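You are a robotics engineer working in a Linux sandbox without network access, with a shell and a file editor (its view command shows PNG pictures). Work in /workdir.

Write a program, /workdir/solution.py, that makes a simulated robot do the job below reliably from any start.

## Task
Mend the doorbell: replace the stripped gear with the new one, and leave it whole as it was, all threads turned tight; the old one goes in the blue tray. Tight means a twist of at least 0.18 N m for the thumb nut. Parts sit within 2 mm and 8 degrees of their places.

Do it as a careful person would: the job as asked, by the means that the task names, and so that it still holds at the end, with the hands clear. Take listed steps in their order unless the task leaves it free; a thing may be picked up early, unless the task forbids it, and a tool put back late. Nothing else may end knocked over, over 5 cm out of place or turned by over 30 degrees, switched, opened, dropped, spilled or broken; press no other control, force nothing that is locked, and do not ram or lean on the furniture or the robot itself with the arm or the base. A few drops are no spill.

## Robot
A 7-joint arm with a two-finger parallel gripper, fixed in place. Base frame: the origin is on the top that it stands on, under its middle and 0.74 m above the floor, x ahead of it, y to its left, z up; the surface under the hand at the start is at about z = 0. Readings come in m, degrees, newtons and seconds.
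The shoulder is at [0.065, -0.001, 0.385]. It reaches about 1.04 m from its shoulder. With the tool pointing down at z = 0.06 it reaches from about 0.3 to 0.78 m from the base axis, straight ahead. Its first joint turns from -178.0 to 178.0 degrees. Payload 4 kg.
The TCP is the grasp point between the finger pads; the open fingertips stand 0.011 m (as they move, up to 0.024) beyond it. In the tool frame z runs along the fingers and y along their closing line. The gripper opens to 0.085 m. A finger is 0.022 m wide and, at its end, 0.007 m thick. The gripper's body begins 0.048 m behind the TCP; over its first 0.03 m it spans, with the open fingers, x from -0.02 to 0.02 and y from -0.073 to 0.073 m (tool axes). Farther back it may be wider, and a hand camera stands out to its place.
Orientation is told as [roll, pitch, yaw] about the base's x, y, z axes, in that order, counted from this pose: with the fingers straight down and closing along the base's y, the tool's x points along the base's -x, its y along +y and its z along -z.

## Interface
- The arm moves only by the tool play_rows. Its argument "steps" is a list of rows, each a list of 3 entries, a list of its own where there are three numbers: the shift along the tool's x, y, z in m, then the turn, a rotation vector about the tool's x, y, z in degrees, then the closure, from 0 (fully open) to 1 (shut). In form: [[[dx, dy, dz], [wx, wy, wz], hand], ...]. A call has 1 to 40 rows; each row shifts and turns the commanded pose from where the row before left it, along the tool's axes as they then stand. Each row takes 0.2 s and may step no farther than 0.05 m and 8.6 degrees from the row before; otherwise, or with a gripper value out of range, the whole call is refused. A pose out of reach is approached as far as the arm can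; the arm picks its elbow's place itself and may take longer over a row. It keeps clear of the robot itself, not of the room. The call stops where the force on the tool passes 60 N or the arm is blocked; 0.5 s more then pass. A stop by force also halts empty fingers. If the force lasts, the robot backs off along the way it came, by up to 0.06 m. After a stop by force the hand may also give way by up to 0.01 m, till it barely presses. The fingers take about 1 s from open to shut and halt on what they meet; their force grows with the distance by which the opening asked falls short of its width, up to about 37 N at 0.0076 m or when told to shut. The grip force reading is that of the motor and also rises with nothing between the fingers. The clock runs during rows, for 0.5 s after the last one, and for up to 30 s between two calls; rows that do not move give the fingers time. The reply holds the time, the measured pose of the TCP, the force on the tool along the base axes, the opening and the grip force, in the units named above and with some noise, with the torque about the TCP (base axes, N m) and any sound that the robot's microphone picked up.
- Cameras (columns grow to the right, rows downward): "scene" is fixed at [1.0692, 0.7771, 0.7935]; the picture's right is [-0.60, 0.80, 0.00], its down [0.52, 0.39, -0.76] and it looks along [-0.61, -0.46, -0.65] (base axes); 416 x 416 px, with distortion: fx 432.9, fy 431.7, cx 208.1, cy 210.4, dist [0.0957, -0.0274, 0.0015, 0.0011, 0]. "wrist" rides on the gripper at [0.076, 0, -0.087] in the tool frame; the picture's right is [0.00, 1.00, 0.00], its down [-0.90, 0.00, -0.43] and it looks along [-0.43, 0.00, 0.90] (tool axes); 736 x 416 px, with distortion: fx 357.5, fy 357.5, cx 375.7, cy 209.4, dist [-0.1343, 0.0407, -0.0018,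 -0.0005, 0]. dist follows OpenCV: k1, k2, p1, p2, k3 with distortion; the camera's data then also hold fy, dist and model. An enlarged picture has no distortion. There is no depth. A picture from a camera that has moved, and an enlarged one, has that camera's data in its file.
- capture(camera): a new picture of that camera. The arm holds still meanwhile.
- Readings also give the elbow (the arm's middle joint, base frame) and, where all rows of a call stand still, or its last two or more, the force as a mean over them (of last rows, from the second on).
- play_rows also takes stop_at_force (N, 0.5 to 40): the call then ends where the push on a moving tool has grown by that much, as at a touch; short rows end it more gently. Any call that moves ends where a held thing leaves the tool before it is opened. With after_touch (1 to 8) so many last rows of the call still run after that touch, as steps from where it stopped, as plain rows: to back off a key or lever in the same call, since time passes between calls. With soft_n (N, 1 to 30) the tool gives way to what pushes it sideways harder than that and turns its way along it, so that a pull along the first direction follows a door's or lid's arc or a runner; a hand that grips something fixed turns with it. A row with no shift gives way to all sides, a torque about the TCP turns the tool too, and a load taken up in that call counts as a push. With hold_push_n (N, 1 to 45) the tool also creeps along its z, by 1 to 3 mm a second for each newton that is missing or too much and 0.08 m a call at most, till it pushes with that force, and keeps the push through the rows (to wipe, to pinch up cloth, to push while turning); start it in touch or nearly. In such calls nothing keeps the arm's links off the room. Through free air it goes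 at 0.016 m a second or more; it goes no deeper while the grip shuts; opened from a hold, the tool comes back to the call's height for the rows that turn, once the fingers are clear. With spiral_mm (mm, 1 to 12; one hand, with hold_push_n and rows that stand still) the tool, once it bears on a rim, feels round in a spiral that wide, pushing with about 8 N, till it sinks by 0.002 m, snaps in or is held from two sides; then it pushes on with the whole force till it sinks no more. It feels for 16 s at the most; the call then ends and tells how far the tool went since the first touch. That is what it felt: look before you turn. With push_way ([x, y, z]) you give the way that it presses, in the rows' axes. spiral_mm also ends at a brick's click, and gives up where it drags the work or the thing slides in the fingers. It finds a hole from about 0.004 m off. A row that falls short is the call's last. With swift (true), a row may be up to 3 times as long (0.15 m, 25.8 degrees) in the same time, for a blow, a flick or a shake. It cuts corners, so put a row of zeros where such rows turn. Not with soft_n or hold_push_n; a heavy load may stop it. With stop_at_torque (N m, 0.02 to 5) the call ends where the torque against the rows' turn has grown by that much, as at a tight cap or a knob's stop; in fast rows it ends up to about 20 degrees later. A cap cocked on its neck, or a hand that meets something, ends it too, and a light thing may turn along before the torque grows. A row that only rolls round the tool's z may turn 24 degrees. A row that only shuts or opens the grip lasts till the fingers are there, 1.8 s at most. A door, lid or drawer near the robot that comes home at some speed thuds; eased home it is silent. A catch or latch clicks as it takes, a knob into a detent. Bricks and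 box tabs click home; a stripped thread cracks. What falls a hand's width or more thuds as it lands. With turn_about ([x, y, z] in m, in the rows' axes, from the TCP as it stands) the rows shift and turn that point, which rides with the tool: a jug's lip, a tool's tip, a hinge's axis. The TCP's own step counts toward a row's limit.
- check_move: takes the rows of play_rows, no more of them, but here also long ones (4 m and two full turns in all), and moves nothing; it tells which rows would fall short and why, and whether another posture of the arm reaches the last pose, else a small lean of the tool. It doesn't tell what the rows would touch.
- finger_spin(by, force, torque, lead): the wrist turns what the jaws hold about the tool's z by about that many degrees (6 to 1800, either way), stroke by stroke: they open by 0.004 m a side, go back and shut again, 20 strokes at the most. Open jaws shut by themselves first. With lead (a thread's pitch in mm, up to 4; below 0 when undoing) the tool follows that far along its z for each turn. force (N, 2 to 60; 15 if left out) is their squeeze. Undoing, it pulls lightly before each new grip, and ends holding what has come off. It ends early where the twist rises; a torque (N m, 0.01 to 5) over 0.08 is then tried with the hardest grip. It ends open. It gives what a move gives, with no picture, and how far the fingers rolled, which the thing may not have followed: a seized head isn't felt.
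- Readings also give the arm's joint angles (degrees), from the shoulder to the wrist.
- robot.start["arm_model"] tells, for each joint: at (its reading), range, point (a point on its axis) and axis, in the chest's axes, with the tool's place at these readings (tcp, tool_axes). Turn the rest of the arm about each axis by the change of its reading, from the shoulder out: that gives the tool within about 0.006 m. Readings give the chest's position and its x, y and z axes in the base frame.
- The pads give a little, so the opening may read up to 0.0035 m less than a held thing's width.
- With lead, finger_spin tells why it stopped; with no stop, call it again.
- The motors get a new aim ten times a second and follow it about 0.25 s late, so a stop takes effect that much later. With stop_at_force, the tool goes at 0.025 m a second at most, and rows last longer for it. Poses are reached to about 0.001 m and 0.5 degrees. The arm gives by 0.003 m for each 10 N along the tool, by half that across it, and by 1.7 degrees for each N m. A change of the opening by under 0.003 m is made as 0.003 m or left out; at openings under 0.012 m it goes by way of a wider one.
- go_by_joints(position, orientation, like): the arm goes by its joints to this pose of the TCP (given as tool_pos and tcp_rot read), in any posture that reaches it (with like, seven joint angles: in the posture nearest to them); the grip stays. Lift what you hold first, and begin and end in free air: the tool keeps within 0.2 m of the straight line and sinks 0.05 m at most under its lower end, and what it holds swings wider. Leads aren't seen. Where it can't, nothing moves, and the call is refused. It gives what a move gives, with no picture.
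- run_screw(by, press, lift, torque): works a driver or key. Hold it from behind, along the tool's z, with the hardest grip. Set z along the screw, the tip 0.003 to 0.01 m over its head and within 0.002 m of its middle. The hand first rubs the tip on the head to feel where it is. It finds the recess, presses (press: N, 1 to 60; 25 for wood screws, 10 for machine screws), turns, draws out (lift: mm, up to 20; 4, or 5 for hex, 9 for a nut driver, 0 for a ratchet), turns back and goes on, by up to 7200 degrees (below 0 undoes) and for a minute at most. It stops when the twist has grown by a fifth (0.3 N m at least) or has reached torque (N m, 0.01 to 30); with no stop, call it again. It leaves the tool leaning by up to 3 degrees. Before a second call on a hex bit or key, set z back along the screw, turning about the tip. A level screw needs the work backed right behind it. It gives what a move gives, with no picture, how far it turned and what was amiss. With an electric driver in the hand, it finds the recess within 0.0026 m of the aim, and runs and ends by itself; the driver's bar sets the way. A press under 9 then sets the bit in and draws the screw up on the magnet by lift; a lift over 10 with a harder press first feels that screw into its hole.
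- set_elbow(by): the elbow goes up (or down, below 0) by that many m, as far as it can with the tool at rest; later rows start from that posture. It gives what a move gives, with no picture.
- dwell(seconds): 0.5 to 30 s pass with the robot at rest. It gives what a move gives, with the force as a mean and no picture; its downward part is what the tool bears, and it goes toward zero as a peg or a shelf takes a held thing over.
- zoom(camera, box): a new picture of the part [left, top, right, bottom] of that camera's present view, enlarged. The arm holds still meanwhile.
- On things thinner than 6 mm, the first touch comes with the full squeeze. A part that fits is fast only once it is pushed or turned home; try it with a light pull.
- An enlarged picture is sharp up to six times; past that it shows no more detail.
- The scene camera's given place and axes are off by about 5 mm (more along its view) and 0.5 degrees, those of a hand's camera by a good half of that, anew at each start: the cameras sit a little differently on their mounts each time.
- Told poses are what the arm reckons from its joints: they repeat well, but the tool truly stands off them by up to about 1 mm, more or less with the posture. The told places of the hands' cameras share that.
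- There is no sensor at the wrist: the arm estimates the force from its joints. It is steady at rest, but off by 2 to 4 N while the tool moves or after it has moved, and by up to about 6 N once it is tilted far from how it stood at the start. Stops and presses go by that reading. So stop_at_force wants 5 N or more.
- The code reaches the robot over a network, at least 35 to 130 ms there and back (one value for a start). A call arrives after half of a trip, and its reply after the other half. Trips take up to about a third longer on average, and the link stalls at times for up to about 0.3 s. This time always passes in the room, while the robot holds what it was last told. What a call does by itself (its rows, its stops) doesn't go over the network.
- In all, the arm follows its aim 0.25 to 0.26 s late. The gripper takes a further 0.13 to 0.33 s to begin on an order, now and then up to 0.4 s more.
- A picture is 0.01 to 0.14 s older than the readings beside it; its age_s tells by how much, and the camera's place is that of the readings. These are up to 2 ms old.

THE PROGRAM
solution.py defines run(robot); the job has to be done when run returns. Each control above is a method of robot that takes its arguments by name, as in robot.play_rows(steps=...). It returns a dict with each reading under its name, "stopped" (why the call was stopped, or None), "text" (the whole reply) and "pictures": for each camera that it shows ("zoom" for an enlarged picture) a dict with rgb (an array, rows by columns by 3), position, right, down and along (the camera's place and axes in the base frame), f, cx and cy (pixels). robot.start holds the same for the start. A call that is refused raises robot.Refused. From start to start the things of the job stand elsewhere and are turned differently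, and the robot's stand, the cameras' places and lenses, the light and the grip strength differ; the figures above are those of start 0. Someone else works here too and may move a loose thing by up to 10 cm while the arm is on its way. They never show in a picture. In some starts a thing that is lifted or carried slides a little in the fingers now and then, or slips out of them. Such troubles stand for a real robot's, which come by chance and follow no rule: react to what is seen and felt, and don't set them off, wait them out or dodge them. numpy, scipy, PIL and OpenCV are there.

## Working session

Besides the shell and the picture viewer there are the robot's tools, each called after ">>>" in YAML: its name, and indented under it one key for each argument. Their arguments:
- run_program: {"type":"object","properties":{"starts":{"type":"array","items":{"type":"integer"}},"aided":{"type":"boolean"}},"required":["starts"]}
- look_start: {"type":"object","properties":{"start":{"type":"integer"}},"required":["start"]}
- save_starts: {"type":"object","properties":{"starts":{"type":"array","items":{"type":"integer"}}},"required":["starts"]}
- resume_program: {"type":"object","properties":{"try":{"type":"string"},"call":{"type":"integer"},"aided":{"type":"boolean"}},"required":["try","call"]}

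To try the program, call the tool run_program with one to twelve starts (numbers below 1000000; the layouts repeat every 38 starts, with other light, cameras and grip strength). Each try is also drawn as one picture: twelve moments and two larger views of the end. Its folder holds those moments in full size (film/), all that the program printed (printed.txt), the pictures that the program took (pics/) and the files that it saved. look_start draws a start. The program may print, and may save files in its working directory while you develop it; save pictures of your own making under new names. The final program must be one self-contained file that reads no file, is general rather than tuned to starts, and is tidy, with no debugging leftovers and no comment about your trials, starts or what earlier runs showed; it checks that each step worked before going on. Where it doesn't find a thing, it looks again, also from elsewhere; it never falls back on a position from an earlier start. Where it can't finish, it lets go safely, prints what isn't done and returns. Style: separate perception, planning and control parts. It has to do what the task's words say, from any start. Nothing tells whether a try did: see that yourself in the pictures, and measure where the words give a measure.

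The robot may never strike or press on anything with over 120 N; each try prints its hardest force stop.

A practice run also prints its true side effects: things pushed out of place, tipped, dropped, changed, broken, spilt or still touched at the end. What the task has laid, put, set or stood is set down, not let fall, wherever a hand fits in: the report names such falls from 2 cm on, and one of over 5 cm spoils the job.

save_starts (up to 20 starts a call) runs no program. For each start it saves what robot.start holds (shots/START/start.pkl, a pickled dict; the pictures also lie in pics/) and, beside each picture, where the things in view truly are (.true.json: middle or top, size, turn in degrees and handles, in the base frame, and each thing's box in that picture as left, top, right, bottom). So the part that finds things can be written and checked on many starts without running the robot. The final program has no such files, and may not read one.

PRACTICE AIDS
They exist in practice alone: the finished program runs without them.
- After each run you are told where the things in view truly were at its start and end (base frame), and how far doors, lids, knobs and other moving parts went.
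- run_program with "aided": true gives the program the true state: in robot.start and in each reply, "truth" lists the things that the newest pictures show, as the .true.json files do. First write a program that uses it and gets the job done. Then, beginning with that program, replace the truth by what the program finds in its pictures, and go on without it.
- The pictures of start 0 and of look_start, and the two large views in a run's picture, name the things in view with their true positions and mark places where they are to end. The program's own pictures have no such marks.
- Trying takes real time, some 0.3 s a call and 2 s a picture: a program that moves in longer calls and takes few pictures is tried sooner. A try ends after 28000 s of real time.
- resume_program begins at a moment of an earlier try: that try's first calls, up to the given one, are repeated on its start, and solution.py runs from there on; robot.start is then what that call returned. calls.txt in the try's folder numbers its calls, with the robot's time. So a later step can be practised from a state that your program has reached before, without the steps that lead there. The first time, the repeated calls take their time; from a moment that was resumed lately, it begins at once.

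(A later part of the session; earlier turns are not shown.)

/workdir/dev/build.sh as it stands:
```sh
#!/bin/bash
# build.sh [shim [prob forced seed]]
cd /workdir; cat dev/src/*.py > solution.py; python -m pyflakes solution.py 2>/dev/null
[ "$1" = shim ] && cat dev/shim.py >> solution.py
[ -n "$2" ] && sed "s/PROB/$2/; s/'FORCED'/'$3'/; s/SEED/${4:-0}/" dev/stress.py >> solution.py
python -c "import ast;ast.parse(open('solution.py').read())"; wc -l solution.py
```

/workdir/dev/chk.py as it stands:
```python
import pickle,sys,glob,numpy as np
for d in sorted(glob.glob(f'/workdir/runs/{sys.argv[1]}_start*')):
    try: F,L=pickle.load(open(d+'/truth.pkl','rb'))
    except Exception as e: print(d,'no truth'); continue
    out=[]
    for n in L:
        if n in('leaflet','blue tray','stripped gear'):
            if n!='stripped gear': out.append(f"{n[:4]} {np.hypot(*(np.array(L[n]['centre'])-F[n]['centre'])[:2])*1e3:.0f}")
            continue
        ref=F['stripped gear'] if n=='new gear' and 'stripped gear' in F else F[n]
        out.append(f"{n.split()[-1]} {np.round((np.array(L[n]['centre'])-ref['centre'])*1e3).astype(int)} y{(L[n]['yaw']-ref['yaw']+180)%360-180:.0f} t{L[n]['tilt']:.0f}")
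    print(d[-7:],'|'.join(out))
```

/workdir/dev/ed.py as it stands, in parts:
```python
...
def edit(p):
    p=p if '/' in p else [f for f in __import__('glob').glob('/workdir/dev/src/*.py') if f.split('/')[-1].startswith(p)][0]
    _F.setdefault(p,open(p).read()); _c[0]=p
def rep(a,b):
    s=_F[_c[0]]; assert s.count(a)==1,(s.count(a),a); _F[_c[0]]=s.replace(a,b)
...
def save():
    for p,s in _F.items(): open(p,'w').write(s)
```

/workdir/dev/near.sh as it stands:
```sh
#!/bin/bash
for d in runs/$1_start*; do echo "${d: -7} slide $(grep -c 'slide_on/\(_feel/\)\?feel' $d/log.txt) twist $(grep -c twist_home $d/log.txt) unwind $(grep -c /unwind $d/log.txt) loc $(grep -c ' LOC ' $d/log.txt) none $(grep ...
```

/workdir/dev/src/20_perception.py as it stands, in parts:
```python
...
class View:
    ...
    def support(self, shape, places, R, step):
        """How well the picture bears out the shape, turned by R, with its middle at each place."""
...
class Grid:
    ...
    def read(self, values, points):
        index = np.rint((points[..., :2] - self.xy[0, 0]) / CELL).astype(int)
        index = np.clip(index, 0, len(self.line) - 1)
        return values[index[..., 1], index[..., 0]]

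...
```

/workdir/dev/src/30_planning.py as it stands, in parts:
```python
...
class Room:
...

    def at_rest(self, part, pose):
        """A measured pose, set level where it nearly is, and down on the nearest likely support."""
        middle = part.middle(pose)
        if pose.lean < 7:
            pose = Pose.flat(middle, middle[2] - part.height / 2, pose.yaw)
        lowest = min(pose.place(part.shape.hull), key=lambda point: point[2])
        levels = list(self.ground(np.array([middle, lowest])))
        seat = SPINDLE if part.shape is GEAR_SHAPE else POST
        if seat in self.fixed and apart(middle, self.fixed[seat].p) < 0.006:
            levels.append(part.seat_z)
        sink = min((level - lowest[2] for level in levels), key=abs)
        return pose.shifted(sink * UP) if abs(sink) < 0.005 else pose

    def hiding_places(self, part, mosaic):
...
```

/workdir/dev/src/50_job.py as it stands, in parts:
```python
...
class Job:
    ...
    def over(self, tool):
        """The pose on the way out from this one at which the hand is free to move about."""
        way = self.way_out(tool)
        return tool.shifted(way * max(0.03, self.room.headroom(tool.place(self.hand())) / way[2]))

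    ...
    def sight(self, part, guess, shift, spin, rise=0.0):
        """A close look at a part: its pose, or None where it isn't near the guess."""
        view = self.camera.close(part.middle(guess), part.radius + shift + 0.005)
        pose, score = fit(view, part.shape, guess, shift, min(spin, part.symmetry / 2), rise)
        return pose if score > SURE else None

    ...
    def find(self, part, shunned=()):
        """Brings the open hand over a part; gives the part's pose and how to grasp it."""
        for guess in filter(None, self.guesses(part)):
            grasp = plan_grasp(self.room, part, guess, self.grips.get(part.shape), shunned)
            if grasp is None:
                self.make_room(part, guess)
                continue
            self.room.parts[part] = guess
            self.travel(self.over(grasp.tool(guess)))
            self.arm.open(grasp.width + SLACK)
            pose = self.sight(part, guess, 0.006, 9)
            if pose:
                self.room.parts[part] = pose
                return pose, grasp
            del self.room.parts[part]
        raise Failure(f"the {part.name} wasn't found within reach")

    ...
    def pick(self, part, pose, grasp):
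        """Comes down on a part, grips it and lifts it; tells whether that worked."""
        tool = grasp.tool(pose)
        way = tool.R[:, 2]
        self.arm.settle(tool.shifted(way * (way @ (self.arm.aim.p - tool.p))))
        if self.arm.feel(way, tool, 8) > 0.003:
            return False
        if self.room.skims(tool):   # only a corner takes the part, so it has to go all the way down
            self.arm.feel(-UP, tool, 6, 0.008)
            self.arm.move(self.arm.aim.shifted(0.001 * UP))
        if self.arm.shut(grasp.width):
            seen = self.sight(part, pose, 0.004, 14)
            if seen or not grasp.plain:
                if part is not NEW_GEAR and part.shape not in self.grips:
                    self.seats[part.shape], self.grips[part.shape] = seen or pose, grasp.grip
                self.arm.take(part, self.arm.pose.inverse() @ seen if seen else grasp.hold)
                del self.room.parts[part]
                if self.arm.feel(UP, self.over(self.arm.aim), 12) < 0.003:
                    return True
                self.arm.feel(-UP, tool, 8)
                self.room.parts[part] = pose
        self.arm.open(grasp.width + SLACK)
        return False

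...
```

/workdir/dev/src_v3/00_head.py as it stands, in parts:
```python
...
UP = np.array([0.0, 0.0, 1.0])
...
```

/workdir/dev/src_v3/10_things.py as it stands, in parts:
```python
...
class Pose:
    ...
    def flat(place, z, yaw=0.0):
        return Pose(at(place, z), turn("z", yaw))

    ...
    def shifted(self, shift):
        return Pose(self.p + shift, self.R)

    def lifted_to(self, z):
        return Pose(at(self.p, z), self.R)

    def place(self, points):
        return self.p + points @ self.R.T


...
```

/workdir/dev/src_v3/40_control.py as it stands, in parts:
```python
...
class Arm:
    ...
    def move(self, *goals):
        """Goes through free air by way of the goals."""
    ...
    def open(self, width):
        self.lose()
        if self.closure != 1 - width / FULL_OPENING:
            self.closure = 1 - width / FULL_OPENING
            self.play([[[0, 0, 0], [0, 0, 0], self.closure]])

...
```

```bash
cd /workdir && cp -r dev/src dev/src_v4 && cat dev/ed.py && cat > /tmp/e.py <<'EOF'
exec(open('/workdir/dev/ed.py').read())
edit('30')
rep('''    def at_rest(self, part, pose):
        """A measured pose, set level where it nearly is, and down on the nearest likely support."""
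        middle = part.middle(pose)
        if pose.lean < 7:
            pose = Pose.flat(middle, middle[2] - part.height / 2, pose.yaw)
        lowest = min(pose.place(part.shape.hull), key=lambda point: point[2])
''','''    def hover(self, part, pose):
        """How far a part at this pose is over the nearest likely support."""
        middle = part.middle(pose)
        lowest = min(pose.place(part.shape.hull), key=lambda point: point[2])
''')
rep('''        sink = min((level - lowest[2] for level in levels), key=abs)
        return pose.shifted(sink * UP) if abs(sink) < 0.005 else pose
''','''        return min((lowest[2] - level for level in levels), key=abs)

    def at_rest(self, part, pose):
        """A measured pose, set level where it nearly is, and down on a support that is near."""
        if pose.lean < 7:
            middle = part.middle(pose)
            pose = Pose.flat(middle, middle[2] - part.height / 2, pose.yaw)
        hover = self.hover(part, pose)
        return pose.shifted(-hover * UP) if abs(hover) < 0.005 else pose
''')
save()
edit('50')
rep('''            pose = self.sight(part, guess, 0.006, 9)
            if pose:
                self.room.parts[part] = pose
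                return pose, grasp
''','''            doubtful = abs(self.room.hover(part, guess)) > 0.001
            pose = self.sight(part, guess, 0.006, 9, 0.012 * doubtful)
            if pose:
                self.room.parts[part] = self.room.at_rest(part, pose)
                return self.room.parts[part], grasp
''')
rep('''            self.arm.move(self.arm.aim.shifted(0.001 * UP))
''','''            self.arm.move(self.arm.aim.lifted_to(self.arm.pose.p[2] + 0.001))
''')
rep('''self.over(self.arm.aim), 12) < 0.003:''','''self.over(self.arm.aim), 12) < 0.006:''')
save()
EOF
python /tmp/e.py && dev/build.sh shim
```

```text
import atexit
_F={}; _c=[None]
def edit(p):
    p=p if '/' in p else [f for f in __import__('glob').glob('/workdir/dev/src/*.py') if f.split('/')[-1].startswith(p)][0]
    _F.setdefault(p,open(p).read()); _c[0]=p
def rep(a,b):
    s=_F[_c[0]]; assert s.count(a)==1,(s.count(a),a); _F[_c[0]]=s.replace(a,b)
def cut(a,b,new):
    s=_F[_c[0]]; i=s.index(a); j=s.index(b,i); _F[_c[0]]=s[:i]+new+s[j:]
def save():
    for p,s in _F.items(): open(p,'w').write(s)
1852 solution.py
```

>>> run_program:
  starts: [131,133,134,137,141,144,145,146]
  aided: true

```text
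start 131: the program ran to its end; ended at 656 s after 323 calls; force stops 0; side effects: none; picture: runs/036_start131/film.png
truly, at the start (base frame, m): new gear middle [0.761, 0.352, 0.004], turned 36.0 degrees; brass gong middle [0.59, 0.41, 0.059], turned -180.0 degrees; thumb nut middle [0.59, 0.41, 0.094], turned -180.0 degrees; scrap top [0.36, 0.39, 0.004], turned 176.0 degrees; maple block middle [0.056, 0.465, 0.01], turned -90.0 degrees; blue tray middle [0.36, 0.39, 0.013], turned 176.0 degrees; walnut strip middle [0.064, 0.31, 0.01], turned -89.0 degrees; maple block middle [-0.016, 0.465, 0.01], turned -89.0 degrees; walnut strip middle [0.011, 0.31, 0.01], turned -89.0 degrees
truly, at the end (base frame, m): brass gong middle [0.59, 0.41, 0.059], turned 180.0 degrees; thumb nut middle [0.59, 0.41, 0.094], turned 28.0 degrees; stripped gear middle [0.36, 0.392, 0.008], turned -104.0 degrees; scrap top [0.36, 0.39, 0.004], turned 176.0 degrees; blue tray middle [0.36, 0.39, 0.013], turned 176.0 degrees; leaflet middle [0.496, 0.121, 0.133], turned 159.0 degrees
The doorbell is mended.

start 133: the program ran to its end; ended at 606 s after 319 calls; force stops 0; side effects: none; picture: runs/036_start133/film.png
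truly, at the start (base frame, m): new gear middle [0.768, -0.128, 0.004], turned 38.0 degrees; brass gong middle [0.636, -0.127, 0.059], turned 135.0 degrees; thumb nut middle [0.636, -0.127, 0.094], turned 135.0 degrees; scrap top [0.46, 0.021, 0.004], turned 131.0 degrees; leaflet middle [0.435, -0.284, 0.133], turned 135.0 degrees; blue tray middle [0.46, 0.021, 0.013], turned 131.0 degrees
truly, at the end (base frame, m): brass gong middle [0.636, -0.128, 0.059], turned 134.0 degrees; thumb nut middle [0.636, -0.127, 0.094], turned -13.0 degrees; stripped gear middle [0.459, 0.021, 0.008], turned -149.0 degrees; scrap top [0.46, 0.021, 0.004], turned 131.0 degrees; leaflet middle [0.435, -0.284, 0.133], turned 135.0 degrees; blue tray middle [0.46, 0.021, 0.013], turned 131.0 degrees
The doorbell is mended.

start 134: the program ran to its end; ended at 734 s after 371 calls; force stops 0; side effects: none; picture: runs/036_start134/film.png
truly, at the start (base frame, m): new gear middle [0.256, -0.555, 0.004], turned -91.0 degrees; brass gong middle [0.26, -0.39, 0.059], turned 90.0 degrees; thumb nut middle [0.26, -0.39, 0.094], turned 90.0 degrees; scrap top [0.24, -0.16, 0.004], turned 86.0 degrees; leaflet middle [0.031, -0.4, 0.133], turned 81.0 degrees
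truly, at the end (base frame, m): brass gong middle [0.26, -0.39, 0.059], turned 89.0 degrees; thumb nut middle [0.26, -0.39, 0.094], turned -62.0 degrees; stripped gear middle [0.243, -0.158, 0.008], turned 169.0 degrees; scrap top [0.24, -0.16, 0.004], turned 86.0 degrees; leaflet middle [0.031, -0.4, 0.133], turned 81.0 degrees; blue tray middle [0.24, -0.16, 0.013], turned 86.0 degrees
thumb nut slipped. The doorbell is mended.

start 137: the program ran to its end; ended at 675 s after 345 calls; force stops 0; side effects: none; picture: runs/036_start137/film.png
truly, at the start (base frame, m): new gear middle [0.786, -0.151, 0.004], turned 26.0 degrees; brass gong middle [0.636, -0.127, 0.059], turned 135.0 degrees; thumb nut middle [0.636, -0.127, 0.094], turned 135.0 degrees; scrap top [0.46, 0.021, 0.004], turned 131.0 degrees; maple block middle [0.298, 0.289, 0.01], turned -135.0 degrees; maple block middle [0.247, 0.34, 0.01], turned -134.0 degrees; blue tray middle [0.46, 0.021, 0.013], turned 131.0 degrees; maple block middle [0.196, 0.391, 0.01], turned -135.0 degrees; walnut strip middle [0.194, 0.174, 0.01], turned -135.0 degrees
truly, at the end (base frame, m): brass gong middle [0.637, -0.127, 0.059], turned 133.0 degrees; thumb nut middle [0.636, -0.127, 0.094], turned -44.0 degrees; stripped gear middle [0.459, 0.022, 0.008], turned -149.0 degrees; scrap top [0.46, 0.021, 0.004], turned 131.0 degrees; leaflet middle [0.489, -0.291, 0.133], turned 134.0 degrees; blue tray middle [0.46, 0.021, 0.013], turned 131.0 degrees
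new gear slipped. The doorbell is mended.

start 141: the program ran to its end; ended at 674 s after 347 calls; force stops 0; side effects: none; picture: runs/036_start141/film.png
truly, at the start (base frame, m): new gear middle [0.42, -0.218, 0.004], turned -44.0 degrees; brass gong middle [0.495, -0.127, 0.059], turned 135.0 degrees; thumb nut middle [0.495, -0.127, 0.094], turned 135.0 degrees; scrap top [0.318, 0.021, 0.004], turned 131.0 degrees; leaflet middle [0.295, -0.383, 0.133], turned 122.0 degrees
truly, at the end (base frame, m): brass gong middle [0.494, -0.128, 0.059], turned 135.0 degrees; thumb nut middle [0.495, -0.127, 0.094], turned -16.0 degrees; stripped gear middle [0.317, 0.022, 0.008], turned -149.0 degrees; scrap top [0.318, 0.021, 0.004], turned 131.0 degrees; blue tray middle [0.318, 0.021, 0.013], turned 131.0 degrees; leaflet middle [0.295, -0.383, 0.133], turned 122.0 degrees
The doorbell is mended.

start 144: the program ran to its end; ended at 582 s after 304 calls; force stops 0; side effects: none; picture: runs/036_start144/film.png
truly, at the start (base frame, m): new gear middle [0.609, -0.224, 0.004], turned 75.0 degrees; brass gong middle [0.495, -0.127, 0.059], turned 135.0 degrees; thumb nut middle [0.495, -0.127, 0.094], turned 135.0 degrees; scrap top [0.318, 0.021, 0.004], turned 131.0 degrees; leaflet middle [0.285, -0.317, 0.133], turned 126.0 degrees
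truly, at the end (base frame, m): brass gong middle [0.496, -0.127, 0.059], turned 134.0 degrees; thumb nut middle [0.495, -0.127, 0.094], turned -17.0 degrees; stripped gear middle [0.319, 0.021, 0.008], turned -149.0 degrees; scrap top [0.318, 0.021, 0.004], turned 131.0 degrees; leaflet middle [0.285, -0.317, 0.133], turned 126.0 degrees; blue tray middle [0.318, 0.021, 0.013], turned 131.0 degrees
The doorbell is mended.

start 145: the program ran to its end; ended at 611 s after 326 calls; force stops 0; side effects: none; picture: runs/036_start145/film.png
truly, at the start (base frame, m): new gear middle [0.774, -0.145, 0.004], turned 177.0 degrees; brass gong middle [0.636, -0.127, 0.059], turned 135.0 degrees; thumb nut middle [0.636, -0.127, 0.094], turned 135.0 degrees; scrap top [0.46, 0.021, 0.004], turned 131.0 degrees; maple block middle [0.298, 0.289, 0.01], turned -135.0 degrees; maple block middle [0.247, 0.34, 0.01], turned -134.0 degrees
truly, at the end (base frame, m): brass gong middle [0.636, -0.128, 0.059], turned 133.0 degrees; thumb nut middle [0.636, -0.127, 0.094], turned -15.0 degrees; stripped gear middle [0.46, 0.02, 0.008], turned -149.0 degrees; scrap top [0.46, 0.021, 0.004], turned 131.0 degrees; blue tray middle [0.46, 0.021, 0.013], turned 131.0 degrees; leaflet middle [0.405, -0.326, 0.133], turned 120.0 degrees
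The doorbell is mended.

start 146: the program ran to its end; ended at 569 s after 303 calls; force stops 0; side effects: none; picture: runs/036_start146/film.png
truly, at the start (base frame, m): new gear middle [0.682, -0.255, 0.004], turned -82.0 degrees; brass gong middle [0.495, -0.127, 0.059], turned 135.0 degrees; thumb nut middle [0.495, -0.127, 0.094], turned 135.0 degrees; scrap top [0.318, 0.021, 0.004], turned 131.0 degrees; blue tray middle [0.318, 0.021, 0.013], turned 131.0 degrees
truly, at the end (base frame, m): brass gong middle [0.495, -0.127, 0.059], turned 134.0 degrees; thumb nut middle [0.495, -0.127, 0.094], turned -19.0 degrees; stripped gear middle [0.319, 0.024, 0.008], turned -149.0 degrees; scrap top [0.318, 0.021, 0.004], turned 131.0 degrees; leaflet middle [0.298, -0.307, 0.133], turned 117.0 degrees; blue tray middle [0.318, 0.021, 0.013], turned 131.0 degrees
The doorbell is mended.
```

```bash
cd /workdir && python dev/chk.py 036; dev/near.sh 036
```

```text
tart131 gear [0 0 0] y-180 t0|gong [0 0 0] y0 t0|nut [0 0 0] y-152 t0|blue 0|leaf 0|pinion [0 0 0] y-1 t0|striker [0 0 0] y-1 t0
tart133 gear [0 0 0] y-180 t0|gong [ 0 -1  0] y-1 t0|nut [0 0 0] y-148 t0|leaf 0|blue 0|pinion [ 1 -1  0] y0 t0|striker [ 1 -1  0] y0 t0
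tart134 gear [0 0 0] y90 t0|gong [0 0 0] y-1 t0|nut [0 0 0] y-152 t0|leaf 0|blue 0|pinion [0 0 0] y0 t0|striker [1 0 0] y0 t0
tart137 gear [0 1 0] y90 t0|gong [1 0 0] y-2 t0|nut [0 0 0] y-179 t0|blue 0|leaf 0|pinion [1 0 0] y1 t0|striker [1 0 0] y1 t0
tart141 gear [0 0 0] y90 t0|gong [-1 -1  0] y0 t0|nut [0 0 0] y-151 t0|leaf 0|blue 0|pinion [0 0 0] y90 t0|striker [1 0 0] y1 t0
tart144 gear [0 1 0] y-180 t0|gong [1 0 0] y-1 t0|nut [0 0 0] y-152 t0|leaf 0|blue 0|pinion [0 0 0] y0 t0|striker [ 0 -1  0] y0 t0
tart145 gear [0 1 0] y0 t0|gong [ 0 -1  0] y-2 t0|nut [0 0 0] y-150 t0|leaf 0|blue 0|striker [1 0 0] y0 t0|pinion [1 0 0] y1 t0
tart146 gear [ 0 -1  0] y0 t0|gong [0 0 0] y-1 t0|nut [0 0 0] y-154 t0|blue 0|leaf 0|pinion [0 0 0] y0 t0|striker [0 0 0] y0 t0
tart131 slide 5 twist 2 unwind 0 loc 1 none 0 low 0 stops: 
tart133 slide 5 twist 1 unwind 0 loc 1 none 0 low 0 stops: 
tart134 slide 8 twist 2 unwind 2 loc 3 none 0 low 1 stops:  1 : the held thing left the tool; the commanded pose;
tart137 slide 5 twist 1 unwind 1 loc 2 none 0 low 0 stops:  1 : the held thing left the tool; the commanded pose;
tart141 slide 5 twist 1 unwind 1 loc 2 none 0 low 1 stops: 
tart144 slide 5 twist 1 unwind 1 loc 1 none 0 low 0 stops: 
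tart145 slide 5 twist 1 unwind 1 loc 1 none 0 low 0 stops: 
tart146 slide 5 twist 1 unwind 0 loc 1 none 0 low 0 stops: 
```

>>> run_program:
  starts: [147,148,149,150,127,129,118,138]
  aided: true

```text
start 147: the program ran to its end; ended at 719 s after 379 calls; force stops 0; side effects: none; picture: runs/037_start147/film.png
truly, at the start (base frame, m): new gear middle [0.531, 0.478, 0.004], turned 146.0 degrees; brass gong middle [0.54, 0.36, 0.059], turned -180.0 degrees; thumb nut middle [0.54, 0.36, 0.094], turned -180.0 degrees; scrap top [0.31, 0.34, 0.004], turned 176.0 degrees; leaflet middle [0.373, 0.145, 0.133], turned 178.0 degrees; blue tray middle [0.31, 0.34, 0.013], turned 176.0 degrees
truly, at the end (base frame, m): brass gong middle [0.541, 0.36, 0.059], turned 180.0 degrees; thumb nut middle [0.54, 0.36, 0.094], turned 28.0 degrees; stripped gear middle [0.31, 0.342, 0.008], turned -107.0 degrees; scrap top [0.31, 0.34, 0.004], turned 176.0 degrees; leaflet middle [0.373, 0.145, 0.133], turned 178.0 degrees; blue tray middle [0.31, 0.34, 0.013], turned 176.0 degrees
new gear slipped. new gear slipped. The doorbell is mended.

start 148: the program ran to its end; ended at 649 s after 345 calls; force stops 0; side effects: none; picture: runs/037_start148/film.png
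truly, at the start (base frame, m): new gear middle [0.688, -0.074, 0.004], turned -66.0 degrees; brass gong middle [0.53, -0.092, 0.059], turned 135.0 degrees; thumb nut middle [0.53, -0.092, 0.094], turned 135.0 degrees; scrap top [0.354, 0.056, 0.004], turned 131.0 degrees; blue tray middle [0.354, 0.056, 0.013], turned 131.0 degrees
truly, at the end (base frame, m): brass gong middle [0.531, -0.092, 0.059], turned 134.0 degrees; thumb nut middle [0.53, -0.092, 0.094], turned -14.0 degrees; stripped gear middle [0.354, 0.059, 0.008], turned -149.0 degrees; scrap top [0.354, 0.056, 0.004], turned 131.0 degrees; blue tray middle [0.354, 0.056, 0.013], turned 131.0 degrees; leaflet middle [0.267, -0.285, 0.133], turned 128.0 degrees
The doorbell is mended.

start 149: the program ran to its end; ended at 765 s after 406 calls; force stops 0; side effects: none; picture: runs/037_start149/film.png
truly, at the start (base frame, m): new gear middle [0.5, 0.506, 0.004], turned 47.0 degrees; brass gong middle [0.49, 0.41, 0.059], turned -180.0 degrees; thumb nut middle [0.49, 0.41, 0.094], turned -180.0 degrees; scrap top [0.26, 0.39, 0.004], turned 176.0 degrees; leaflet middle [0.432, 0.13, 0.133], turned -172.0 degrees; blue tray middle [0.26, 0.39, 0.013], turned 176.0 degrees
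truly, at the end (base frame, m): brass gong middle [0.49, 0.411, 0.059], turned 180.0 degrees; thumb nut middle [0.49, 0.41, 0.094], turned 178.0 degrees; stripped gear middle [0.258, 0.39, 0.008], turned -104.0 degrees; scrap top [0.26, 0.39, 0.004], turned 176.0 degrees; leaflet middle [0.432, 0.13, 0.133], turned -172.0 degrees; blue tray middle [0.26, 0.39, 0.013], turned 176.0 degrees
new gear slipped. thumb nut slipped. The doorbell is mended.

start 150: the program ran to its end; ended at 575 s after 296 calls; force stops 0; side effects: none; picture: runs/037_start150/film.png
truly, at the start (base frame, m): new gear middle [0.701, -0.153, 0.004], turned -127.0 degrees; brass gong middle [0.566, -0.127, 0.059], turned 135.0 degrees; thumb nut middle [0.566, -0.127, 0.094], turned 135.0 degrees; scrap top [0.389, 0.021, 0.004], turned 131.0 degrees; leaflet middle [0.358, -0.281, 0.133], turned 151.0 degrees; blue tray middle [0.389, 0.021, 0.013], turned 131.0 degrees
truly, at the end (base frame, m): brass gong middle [0.566, -0.128, 0.059], turned 134.0 degrees; thumb nut middle [0.566, -0.127, 0.094], turned -16.0 degrees; stripped gear middle [0.388, 0.021, 0.008], turned -149.0 degrees; scrap top [0.389, 0.021, 0.004], turned 131.0 degrees; leaflet middle [0.358, -0.281, 0.133], turned 151.0 degrees; blue tray middle [0.389, 0.021, 0.013], turned 131.0 degrees
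The doorbell is mended.

start 127: the program ran to its end; ended at 647 s after 336 calls; force stops 0; side effects: none; picture: runs/037_start127/film.png
truly, at the start (base frame, m): new gear middle [0.833, -0.397, 0.004], turned 130.0 degrees; brass gong middle [0.601, -0.163, 0.059], turned 135.0 degrees; thumb nut middle [0.601, -0.163, 0.094], turned 135.0 degrees; scrap top [0.424, -0.014, 0.004], turned 131.0 degrees; blue tray middle [0.424, -0.014, 0.013], turned 131.0 degrees; leaflet middle [0.351, -0.283, 0.133], turned 152.0 degrees
truly, at the end (base frame, m): brass gong middle [0.601, -0.163, 0.059], turned 134.0 degrees; thumb nut middle [0.601, -0.163, 0.094], turned -45.0 degrees; stripped gear middle [0.428, -0.012, 0.008], turned -149.0 degrees; scrap top [0.424, -0.014, 0.004], turned 131.0 degrees; leaflet middle [0.351, -0.283, 0.133], turned 152.0 degrees; blue tray middle [0.424, -0.014, 0.013], turned 131.0 degrees
The doorbell is mended.

start 129: the program ran to its end; ended at 662 s after 348 calls; force stops 0; side effects: none; picture: runs/037_start129/film.png
truly, at the start (base frame, m): new gear middle [0.769, 0.445, 0.004], turned -123.0 degrees; brass gong middle [0.49, 0.41, 0.059], turned -180.0 degrees; thumb nut middle [0.49, 0.41, 0.094], turned -180.0 degrees; scrap top [0.26, 0.39, 0.004], turned 176.0 degrees; leaflet middle [0.345, 0.077, 0.133], turned 174.0 degrees
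truly, at the end (base frame, m): brass gong middle [0.49, 0.41, 0.059], turned -179.0 degrees; thumb nut middle [0.49, 0.41, 0.094], turned 4.0 degrees; blue tray middle [0.26, 0.39, 0.013], turned 176.0 degrees; leaflet middle [0.345, 0.077, 0.133], turned 174.0 degrees
The doorbell is mended.

start 118: the program ran to its end; ended at 638 s after 333 calls; force stops 0; side effects: none; picture: runs/037_start118/film.png
truly, at the start (base frame, m): new gear middle [0.839, -0.266, 0.004], turned -79.0 degrees; brass gong middle [0.636, -0.057, 0.059], turned 135.0 degrees; thumb nut middle [0.636, -0.057, 0.094], turned 135.0 degrees; scrap top [0.46, 0.092, 0.004], turned 131.0 degrees; maple block middle [0.298, 0.36, 0.01], turned -135.0 degrees; blue tray middle [0.46, 0.092, 0.013], turned 131.0 degrees; maple block middle [0.247, 0.411, 0.01], turned -134.0 degrees
truly, at the end (base frame, m): brass gong middle [0.637, -0.057, 0.059], turned 135.0 degrees; thumb nut middle [0.636, -0.057, 0.094], turned -48.0 degrees; stripped gear middle [0.461, 0.094, 0.008], turned -152.0 degrees; scrap top [0.46, 0.092, 0.004], turned 131.0 degrees; leaflet middle [0.391, -0.207, 0.133], turned 151.0 degrees; blue tray middle [0.46, 0.092, 0.013], turned 131.0 degrees
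gong slipped. The doorbell is mended.

start 138: the program ran to its end; ended at 601 s after 321 calls; force stops 0; side effects: none; picture: runs/037_start138/film.png
truly, at the start (base frame, m): new gear middle [0.851, -0.267, 0.004], turned -35.0 degrees; brass gong middle [0.636, -0.127, 0.059], turned 135.0 degrees; thumb nut middle [0.636, -0.127, 0.094], turned 135.0 degrees; scrap top [0.46, 0.021, 0.004], turned 131.0 degrees; blue tray middle [0.46, 0.021, 0.013], turned 131.0 degrees; maple block middle [0.298, 0.289, 0.01], turned -135.0 degrees
truly, at the end (base frame, m): brass gong middle [0.636, -0.127, 0.059], turned 134.0 degrees; thumb nut middle [0.636, -0.127, 0.094], turned -15.0 degrees; stripped gear middle [0.462, 0.024, 0.008], turned -152.0 degrees; scrap top [0.46, 0.021, 0.004], turned 131.0 degrees; blue tray middle [0.46, 0.021, 0.013], turned 131.0 degrees; leaflet middle [0.376, -0.343, 0.133], turned 138.0 degrees
The doorbell is mended.
```

```bash
cd /workdir && python dev/chk.py 037; dev/near.sh 037; grep -n "TRUE stripped" runs/037_start129/log.txt | tail -3; cat dev/chk.py
```

```text
tart118 gear [0 0 0] y90 t0|gong [1 0 0] y0 t0|nut [0 0 0] y177 t0|blue 0|leaf 0|pinion [1 0 0] y0 t0|striker [1 0 0] y0 t0
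tart127 gear [0 0 0] y-90 t0|gong [0 0 0] y-1 t0|nut [0 0 0] y-180 t0|blue 0|leaf 0|pinion [0 0 0] y0 t0|striker [1 0 0] y0 t0
tart129 gear [1 0 0] y0 t0|gong [0 0 0] y1 t0|nut [0 0 0] y-176 t0|leaf 0|blue 0|pinion [0 0 0] y0 t0|striker [0 1 0] y0 t0
tart138 gear [0 0 0] y90 t0|gong [0 0 0] y-1 t0|nut [0 0 0] y-150 t0|blue 0|leaf 0|pinion [0 0 0] y0 t0|striker [0 0 0] y0 t0
tart147 gear [1 0 0] y0 t180|gong [1 0 0] y0 t0|nut [0 0 0] y-152 t0|leaf 0|blue 0|pinion [0 0 0] y0 t0|striker [0 0 0] y0 t0
tart148 gear [0 0 0] y-180 t0|gong [1 0 0] y-1 t0|nut [0 0 0] y-149 t0|blue 0|leaf 0|pinion [1 0 0] y1 t0|striker [1 0 0] y1 t0
tart149 gear [1 0 0] y-90 t180|gong [0 1 0] y0 t0|nut [0 0 0] y-2 t0|leaf 0|blue 0|pinion [0 0 0] y0 t0|striker [0 1 0] y0 t0
tart150 gear [0 0 0] y90 t0|gong [ 0 -1  0] y-1 t0|nut [0 0 0] y-151 t0|leaf 0|blue 0|pinion [ 0 -1  0] y0 t0|striker [ 0 -1  0] y0 t0
tart118 slide 5 twist 1 unwind 1 loc 1 none 0 low 1 stops:  1 : the held thing left the tool; the commanded pose;
tart127 slide 5 twist 1 unwind 0 loc 2 none 0 low 0 stops: 
tart129 slide 5 twist 1 unwind 0 loc 2 none 0 low 0 stops: 
tart138 slide 5 twist 1 unwind 0 loc 1 none 0 low 0 stops: 
tart147 slide 5 twist 1 unwind 0 loc 3 none 0 low 0 stops:  2 : the held thing left the tool; the commanded pose;
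tart148 slide 6 twist 1 unwind 0 loc 2 none 0 low 0 stops: 
tart149 slide 5 twist 1 unwind 1 loc 4 none 0 low 0 stops:  2 : the held thing left the tool; the commanded pose;
tart150 slide 5 twist 1 unwind 0 loc 1 none 0 low 0 stops: 
303:        TRUE stripped gear (0.257, 0.39, 0.062) -104.0 0 0.057
308:        TRUE stripped gear (0.258, 0.391, 0.062) -104.0 0 0.057
310:        TRUE stripped gear (0.258, 0.391, 0.008) -104.0 0 0.004
import pickle,sys,glob,numpy as np
for d in sorted(glob.glob(f'/workdir/runs/{sys.argv[1]}_start*')):
    try: F,L=pickle.load(open(d+'/truth.pkl','rb'))
    except Exception as e: print(d,'no truth'); continue
    out=[]
    for n in L:
        if n in('leaflet','blue tray','stripped gear'):
            if n!='stripped gear': out.append(f"{n[:4]} {np.hypot(*(np.array(L[n]['centre'])-F[n]['centre'])[:2])*1e3:.0f}")
            continue
        ref=F['stripped gear'] if n=='new gear' and 'stripped gear' in F else F[n]
        out.append(f"{n.split()[-1]} {np.round((np.array(L[n]['centre'])-ref['centre'])*1e3).astype(int)} y{(L[n]['yaw']-ref['yaw']+180)%360-180:.0f} t{L[n]['tilt']:.0f}")
    print(d[-7:],'|'.join(out))
```

View /workdir/runs/037_start129/film.png

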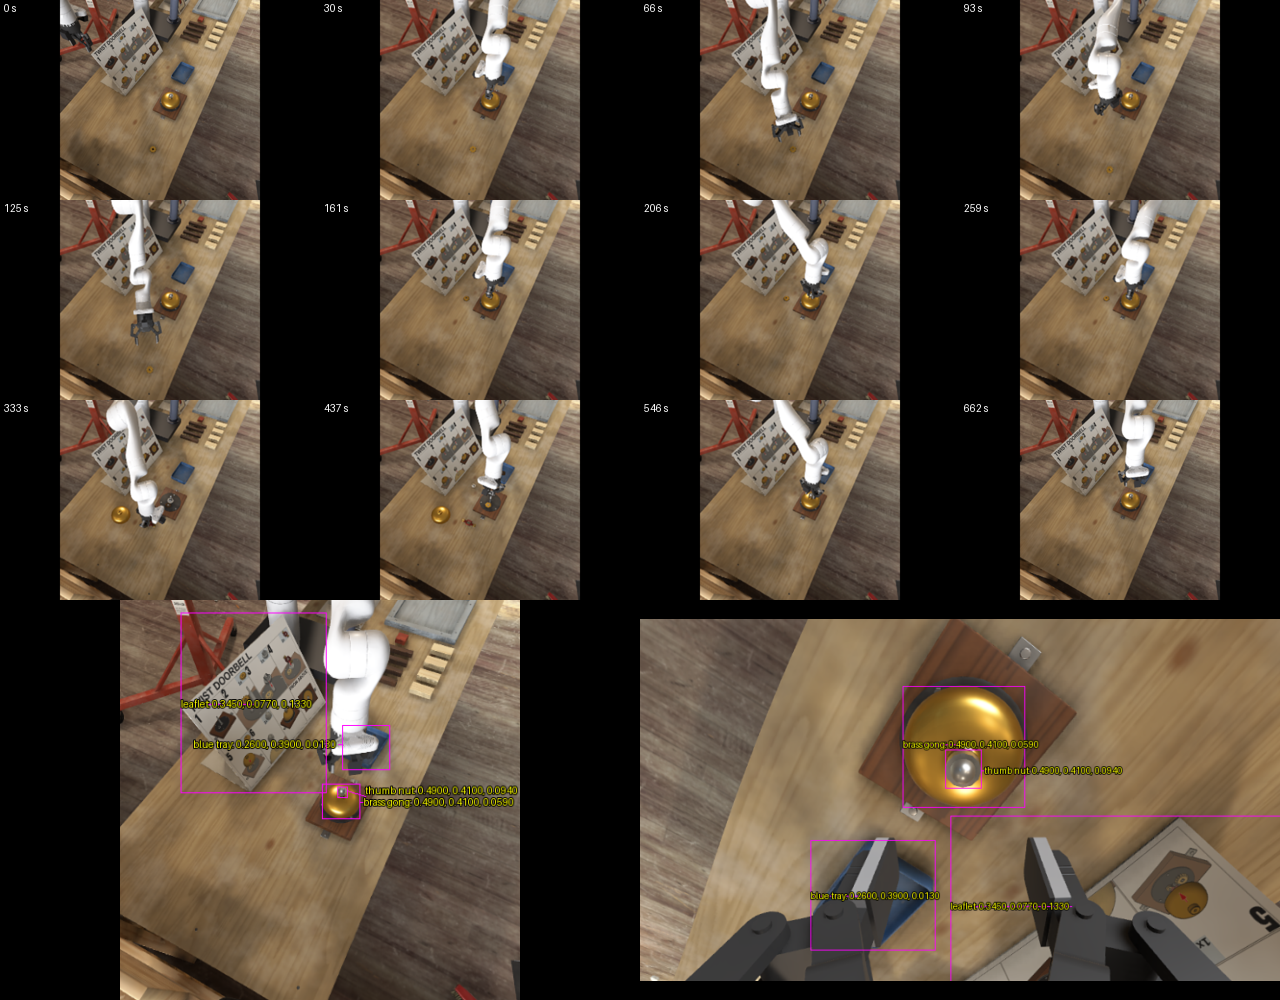

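```bash
cd /workdir; grep -nE "TRUE new gear|FIT gear|SAY" runs/037_start147/log.txt | cut -c1-170 | head -50
```

```text
1:        TRUE new gear (0.531, 0.478, 0.004) 146.0 0 0.0
46:    FIT gear [0.5301 0.4785 0.    ] yaw 56.0 lean 0.0 score 0.285 d [ 0.1 -0.5  0. ] cpu 0.1 ERR [-0.9  0.5  0. ] yaw -0.0 truetilt 0
213:    FIT gear [0.567  0.3605 0.027 ] yaw 0.0 lean 0.0 score 0.239 d [-0.3 -0.4  0. ] cpu 0.1 ERR [-1.   0.5  0. ] yaw 0.0 truetilt 0
214:    FIT gear [0.5406 0.3844 0.027 ] yaw 102.5 lean 0.0 score 0.011 d [ 2.6 -5.3  0. ] cpu 0.0 ERR [-27.4  24.4   0. ] yaw 12.5 truetilt 0
215:    FIT gear [0.5128 0.3542 0.027 ] yaw -176.7 lean 0.0 score 0.023 d [ 3.5 -6.1  0. ] cpu 0.0 ERR [-55.2  -5.8   0. ] yaw 3.3 truetilt 0
216:    FIT gear [0.5393 0.3381 0.027 ] yaw -80.9 lean 0.0 score 0.018 d [0.7 6.5 0. ] cpu 0.0 ERR [-28.7 -21.9   0. ] yaw 9.1 truetilt 0
220:    FIT gear [0.567  0.3608 0.027 ] yaw 0.3 lean 0.0 score 0.191 d [0.  0.3 0. ] cpu 0.1 ERR [-1.   0.8  0. ] yaw 0.3 truetilt 0
226:    FIT gear [0.5677 0.361  0.027 ] yaw 0.2 lean 0.0 score 0.164 d [0.6 0.2 0. ] cpu 0.1 ERR [-0.3 -0.   0. ] yaw 0.2 truetilt 0
235:    FIT gear [0.3085 0.3413 0.0571] yaw 72.7 lean 0.3 score 0.229 d [-0.4 -0.5 -0.7] cpu 0.5 ERR [-0.5 -0.7 -0.9] yaw 0.7 truetilt 0
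236:    FIT gear [0.3086 0.3418 0.0578] yaw 72.7 lean 0.3 score 0.223 d [0.  0.5 0. ] cpu 0.0 ERR [-0.4 -0.2 -0.2] yaw 0.7 truetilt 0
244:    FIT gear [0.3092 0.3416 0.0028] yaw 72.6 lean 0.0 score 0.242 d [ 0.4 -0.8 -1.2] cpu 0.2 ERR [-0.8 -0.4 -1.2] yaw -0.4 truetilt 0
251:    FIT gear [0.5301 0.4783 0.    ] yaw 56.0 lean 0.0 score 0.245 d [ 0.  -0.3  0. ] cpu 0.1 ERR [-0.9  0.3  0. ] yaw -0.0 truetilt 0
256:    FIT gear [0.5297 0.4787 0.    ] yaw 56.1 lean 0.0 score 0.282 d [-0.4  0.4  0. ] cpu 0.1 ERR [-1.3  0.7  0. ] yaw 0.1 truetilt 0
258:        TRUE new gear (0.53, 0.478, 0.062) 146.0 0 0.058
260:        TRUE new gear (0.556, 0.38, 0.031) 18.0 9 0.023
261:    SAY Held up, as the new gear slipped out of the fingers.
263:        TRUE new gear (0.556, 0.381, 0.03) 19.0 6 0.024
269:    FIT gear [0.5659 0.3605 0.027 ] yaw -2.5 lean 0.0 score 0.038 d [-1.7 -0.5  0. ] cpu 0.1 ERR [  9.9 -20.5   1. ] yaw -21.5 truetilt 6
292:    FIT gear [0.5551 0.3806 0.024 ] yaw 18.5 lean 0.0 score 0.190 d [-1.4 -0.9  0. ] cpu 0.1 ERR [-0.9 -0.4 -2. ] yaw -0.5 truetilt 6
297:        TRUE new gear (0.557, 0.38, 0.03) 15.0 6 0.024
299:    FIT gear [0.5551 0.3791 0.024 ] yaw 13.9 lean 0.0 score 0.150 d [ 0.  -1.5  0. ] cpu 0.1 ERR [-1.9 -0.9 -2. ] yaw -1.1 truetilt 6
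301:        TRUE new gear (0.555, 0.38, 0.109) 15.0 6 0.103
303:        TRUE new gear (0.464, 0.488, 0.064) 16.0 6 0.058
305:    FIT gear [0.4626 0.487  0.059 ] yaw 14.5 lean 5.5 score 0.239 d [0.1 0.  0.7] cpu 0.5 ERR [-1.3 -0.7 -1. ] yaw -1.5 truetilt 6
307:        TRUE new gear (0.463, 0.487, 0.064) 15.0 3 0.059
309:        TRUE new gear (0.464, 0.487, 0.004) 16.0 1 0.0
311:        TRUE new gear (0.463, 0.487, 0.004) 16.0 0 0.0
314:    FIT gear [ 0.4614  0.4865 -0.0012] yaw 16.2 lean 0.0 score 0.252 d [-1.1  0.1 -1.2] cpu 0.1 ERR [-1.6 -0.5 -1.2] yaw 0.2 truetilt 0
319:    FIT gear [0.4614 0.487  0.    ] yaw 16.2 lean 0.0 score 0.289 d [0.  0.5 0. ] cpu 0.1 ERR [-1.6 -0.  -0. ] yaw 0.2 truetilt 0
324:    FIT gear [0.4615 0.4869 0.    ] yaw 16.2 lean 0.0 score 0.381 d [ 0. -0.  0.] cpu 0.1 ERR [-1.5 -0.1 -0. ] yaw 0.2 truetilt 0
326:        TRUE new gear (0.463, 0.487, 0.063) 16.0 0 0.059
328:        TRUE new gear (0.532, 0.399, 0.028) -53.0 180 0.024
329:    SAY Held up, as the new gear slipped out of the fingers.
354:    FIT gear [0.5311 0.399  0.024 ] yaw 37.1 lean 0.0 score 0.336 d [0.6 0.6 0. ] cpu 0.1 ERR [-0.9 -0.   0. ] yaw 0.1 truetilt 180
360:        TRUE new gear (0.532, 0.398, 0.028) -53.0 180 0.024
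362:    FIT gear [0.5311 0.3985 0.024 ] yaw 37.1 lean 0.0 score 0.371 d [-0.  -0.5  0. ] cpu 0.1 ERR [-0.9  0.5  0. ] yaw 0.1 truetilt 180
364:        TRUE new gear (0.533, 0.399, 0.109) -53.0 180 0.105
366:        TRUE new gear (0.568, 0.36, 0.109) 180.0 180 0.105
368:    FIT gear [0.567  0.3606 0.1047] yaw -90.0 lean 0.7 score 0.298 d [-0.9 -0.7  0.2] cpu 0.5 ERR [-1.1  0.6 -0.3] yaw 0.0 truetilt 180
369:    FIT gear [0.5668 0.3607 0.1045] yaw -90.0 lean 0.2 score 0.297 d [-0.1  0.   0. ] cpu 0.0 ERR [-1.2  0.7 -0.5] yaw 0.0 truetilt 180
371:        TRUE new gear (0.569, 0.361, 0.109) 180.0 180 0.104
373:        TRUE new gear (0.569, 0.361, 0.047) 180.0 180 0.043
375:        TRUE new gear (0.569, 0.36, 0.031) 180.0 180 0.027
379:    FIT gear [0.5667 0.3603 0.0256] yaw -90.0 lean 0.0 score 0.351 d [-0.9 -0.6 -1.4] cpu 0.1 ERR [-2.3  0.3 -1.4] yaw 0.0 truetilt 180
562:    SAY The doorbell is mended.
```

```bash
cd /workdir; cat dev/stress.py; dev/build.sh shim 0.3 0.3 2
```

```text
# ---- stress: injected drops (development only)
_ST={'rng':None,'done':set()}; _P=float('PROB'); _FORCED=float('FORCED')
_mv0=Arm.move; _fl0=Arm.feel
def _rng(arm):
    if _ST['rng'] is None: _ST['rng']=np.random.default_rng(int(arm.robot.start['pictures']['scene']['f']*1000)+SEED)
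    return _ST['rng']
def _key(arm):
    import sys; fr=sys._getframe(2); st=[]
    while fr: st.append(fr.f_code.co_name); fr=fr.f_back
    step=[x for x in st if x in('lay_aside','scrap','put_on','screw_on')]
    return st,(arm.held,step[0] if step else None)
def _drop(arm,how):
    _pr0(f'[{how} {arm.held.name.split()[-1]}]',end=''); _log('    INJECT',how,arm.held.name)
    arm.robot.play_rows(steps=[[[0,0,0],[0,0,0],1-(arm.width+0.02)/0.085]])
    arm.reply=arm.robot.play_rows(steps=[[[0,0,0],[0,0,0],1.0]]); arm.held_width=1; arm.check_load()
def _move(arm,*goals):
    st,key=_key(arm)
    if arm.held and st[0]=='travel' and key[1] and key not in _ST['done']:
        _ST['done'].add(key); r=_rng(arm)
        if r.random()<_P:
            poses=[arm.aim]
            for g in goals: poses+=path(poses[-1],g,0.02,8)
            k=r.integers(1,len(poses)); _mv0(arm,*poses[1:k+1]); forced=r.random()<_FORCED
            if forced:
                a=arm.aim; T=tool_pose(a.p,a.p[2]+0.01,a.yaw,r.uniform(35,55))
                if in_reach(T) and arm.held is not GONG: _mv0(arm,T)
            _drop(arm,'F' if forced else 'N')
    return _mv0(arm,*goals)
def _feel(arm,way,goal,force,beyond=0.0):
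    st,key=_key(arm); key+=('feel',)
    if arm.held and st[0] in('pick','slide_on') and abs(goal.p[2]-arm.aim.p[2])>0.02 and key not in _ST['done']:
        _ST['done'].add(key); r=_rng(arm)
        if r.random()<_P/3:
            _fl0(arm,way,arm.aim.shifted(r.uniform(0.2,0.9)*(goal.p-arm.aim.p)),force); _drop(arm,'L')
    return _fl0(arm,way,goal,force,beyond)
Arm.move=_move; Arm.feel=_feel
1889 solution.py
```

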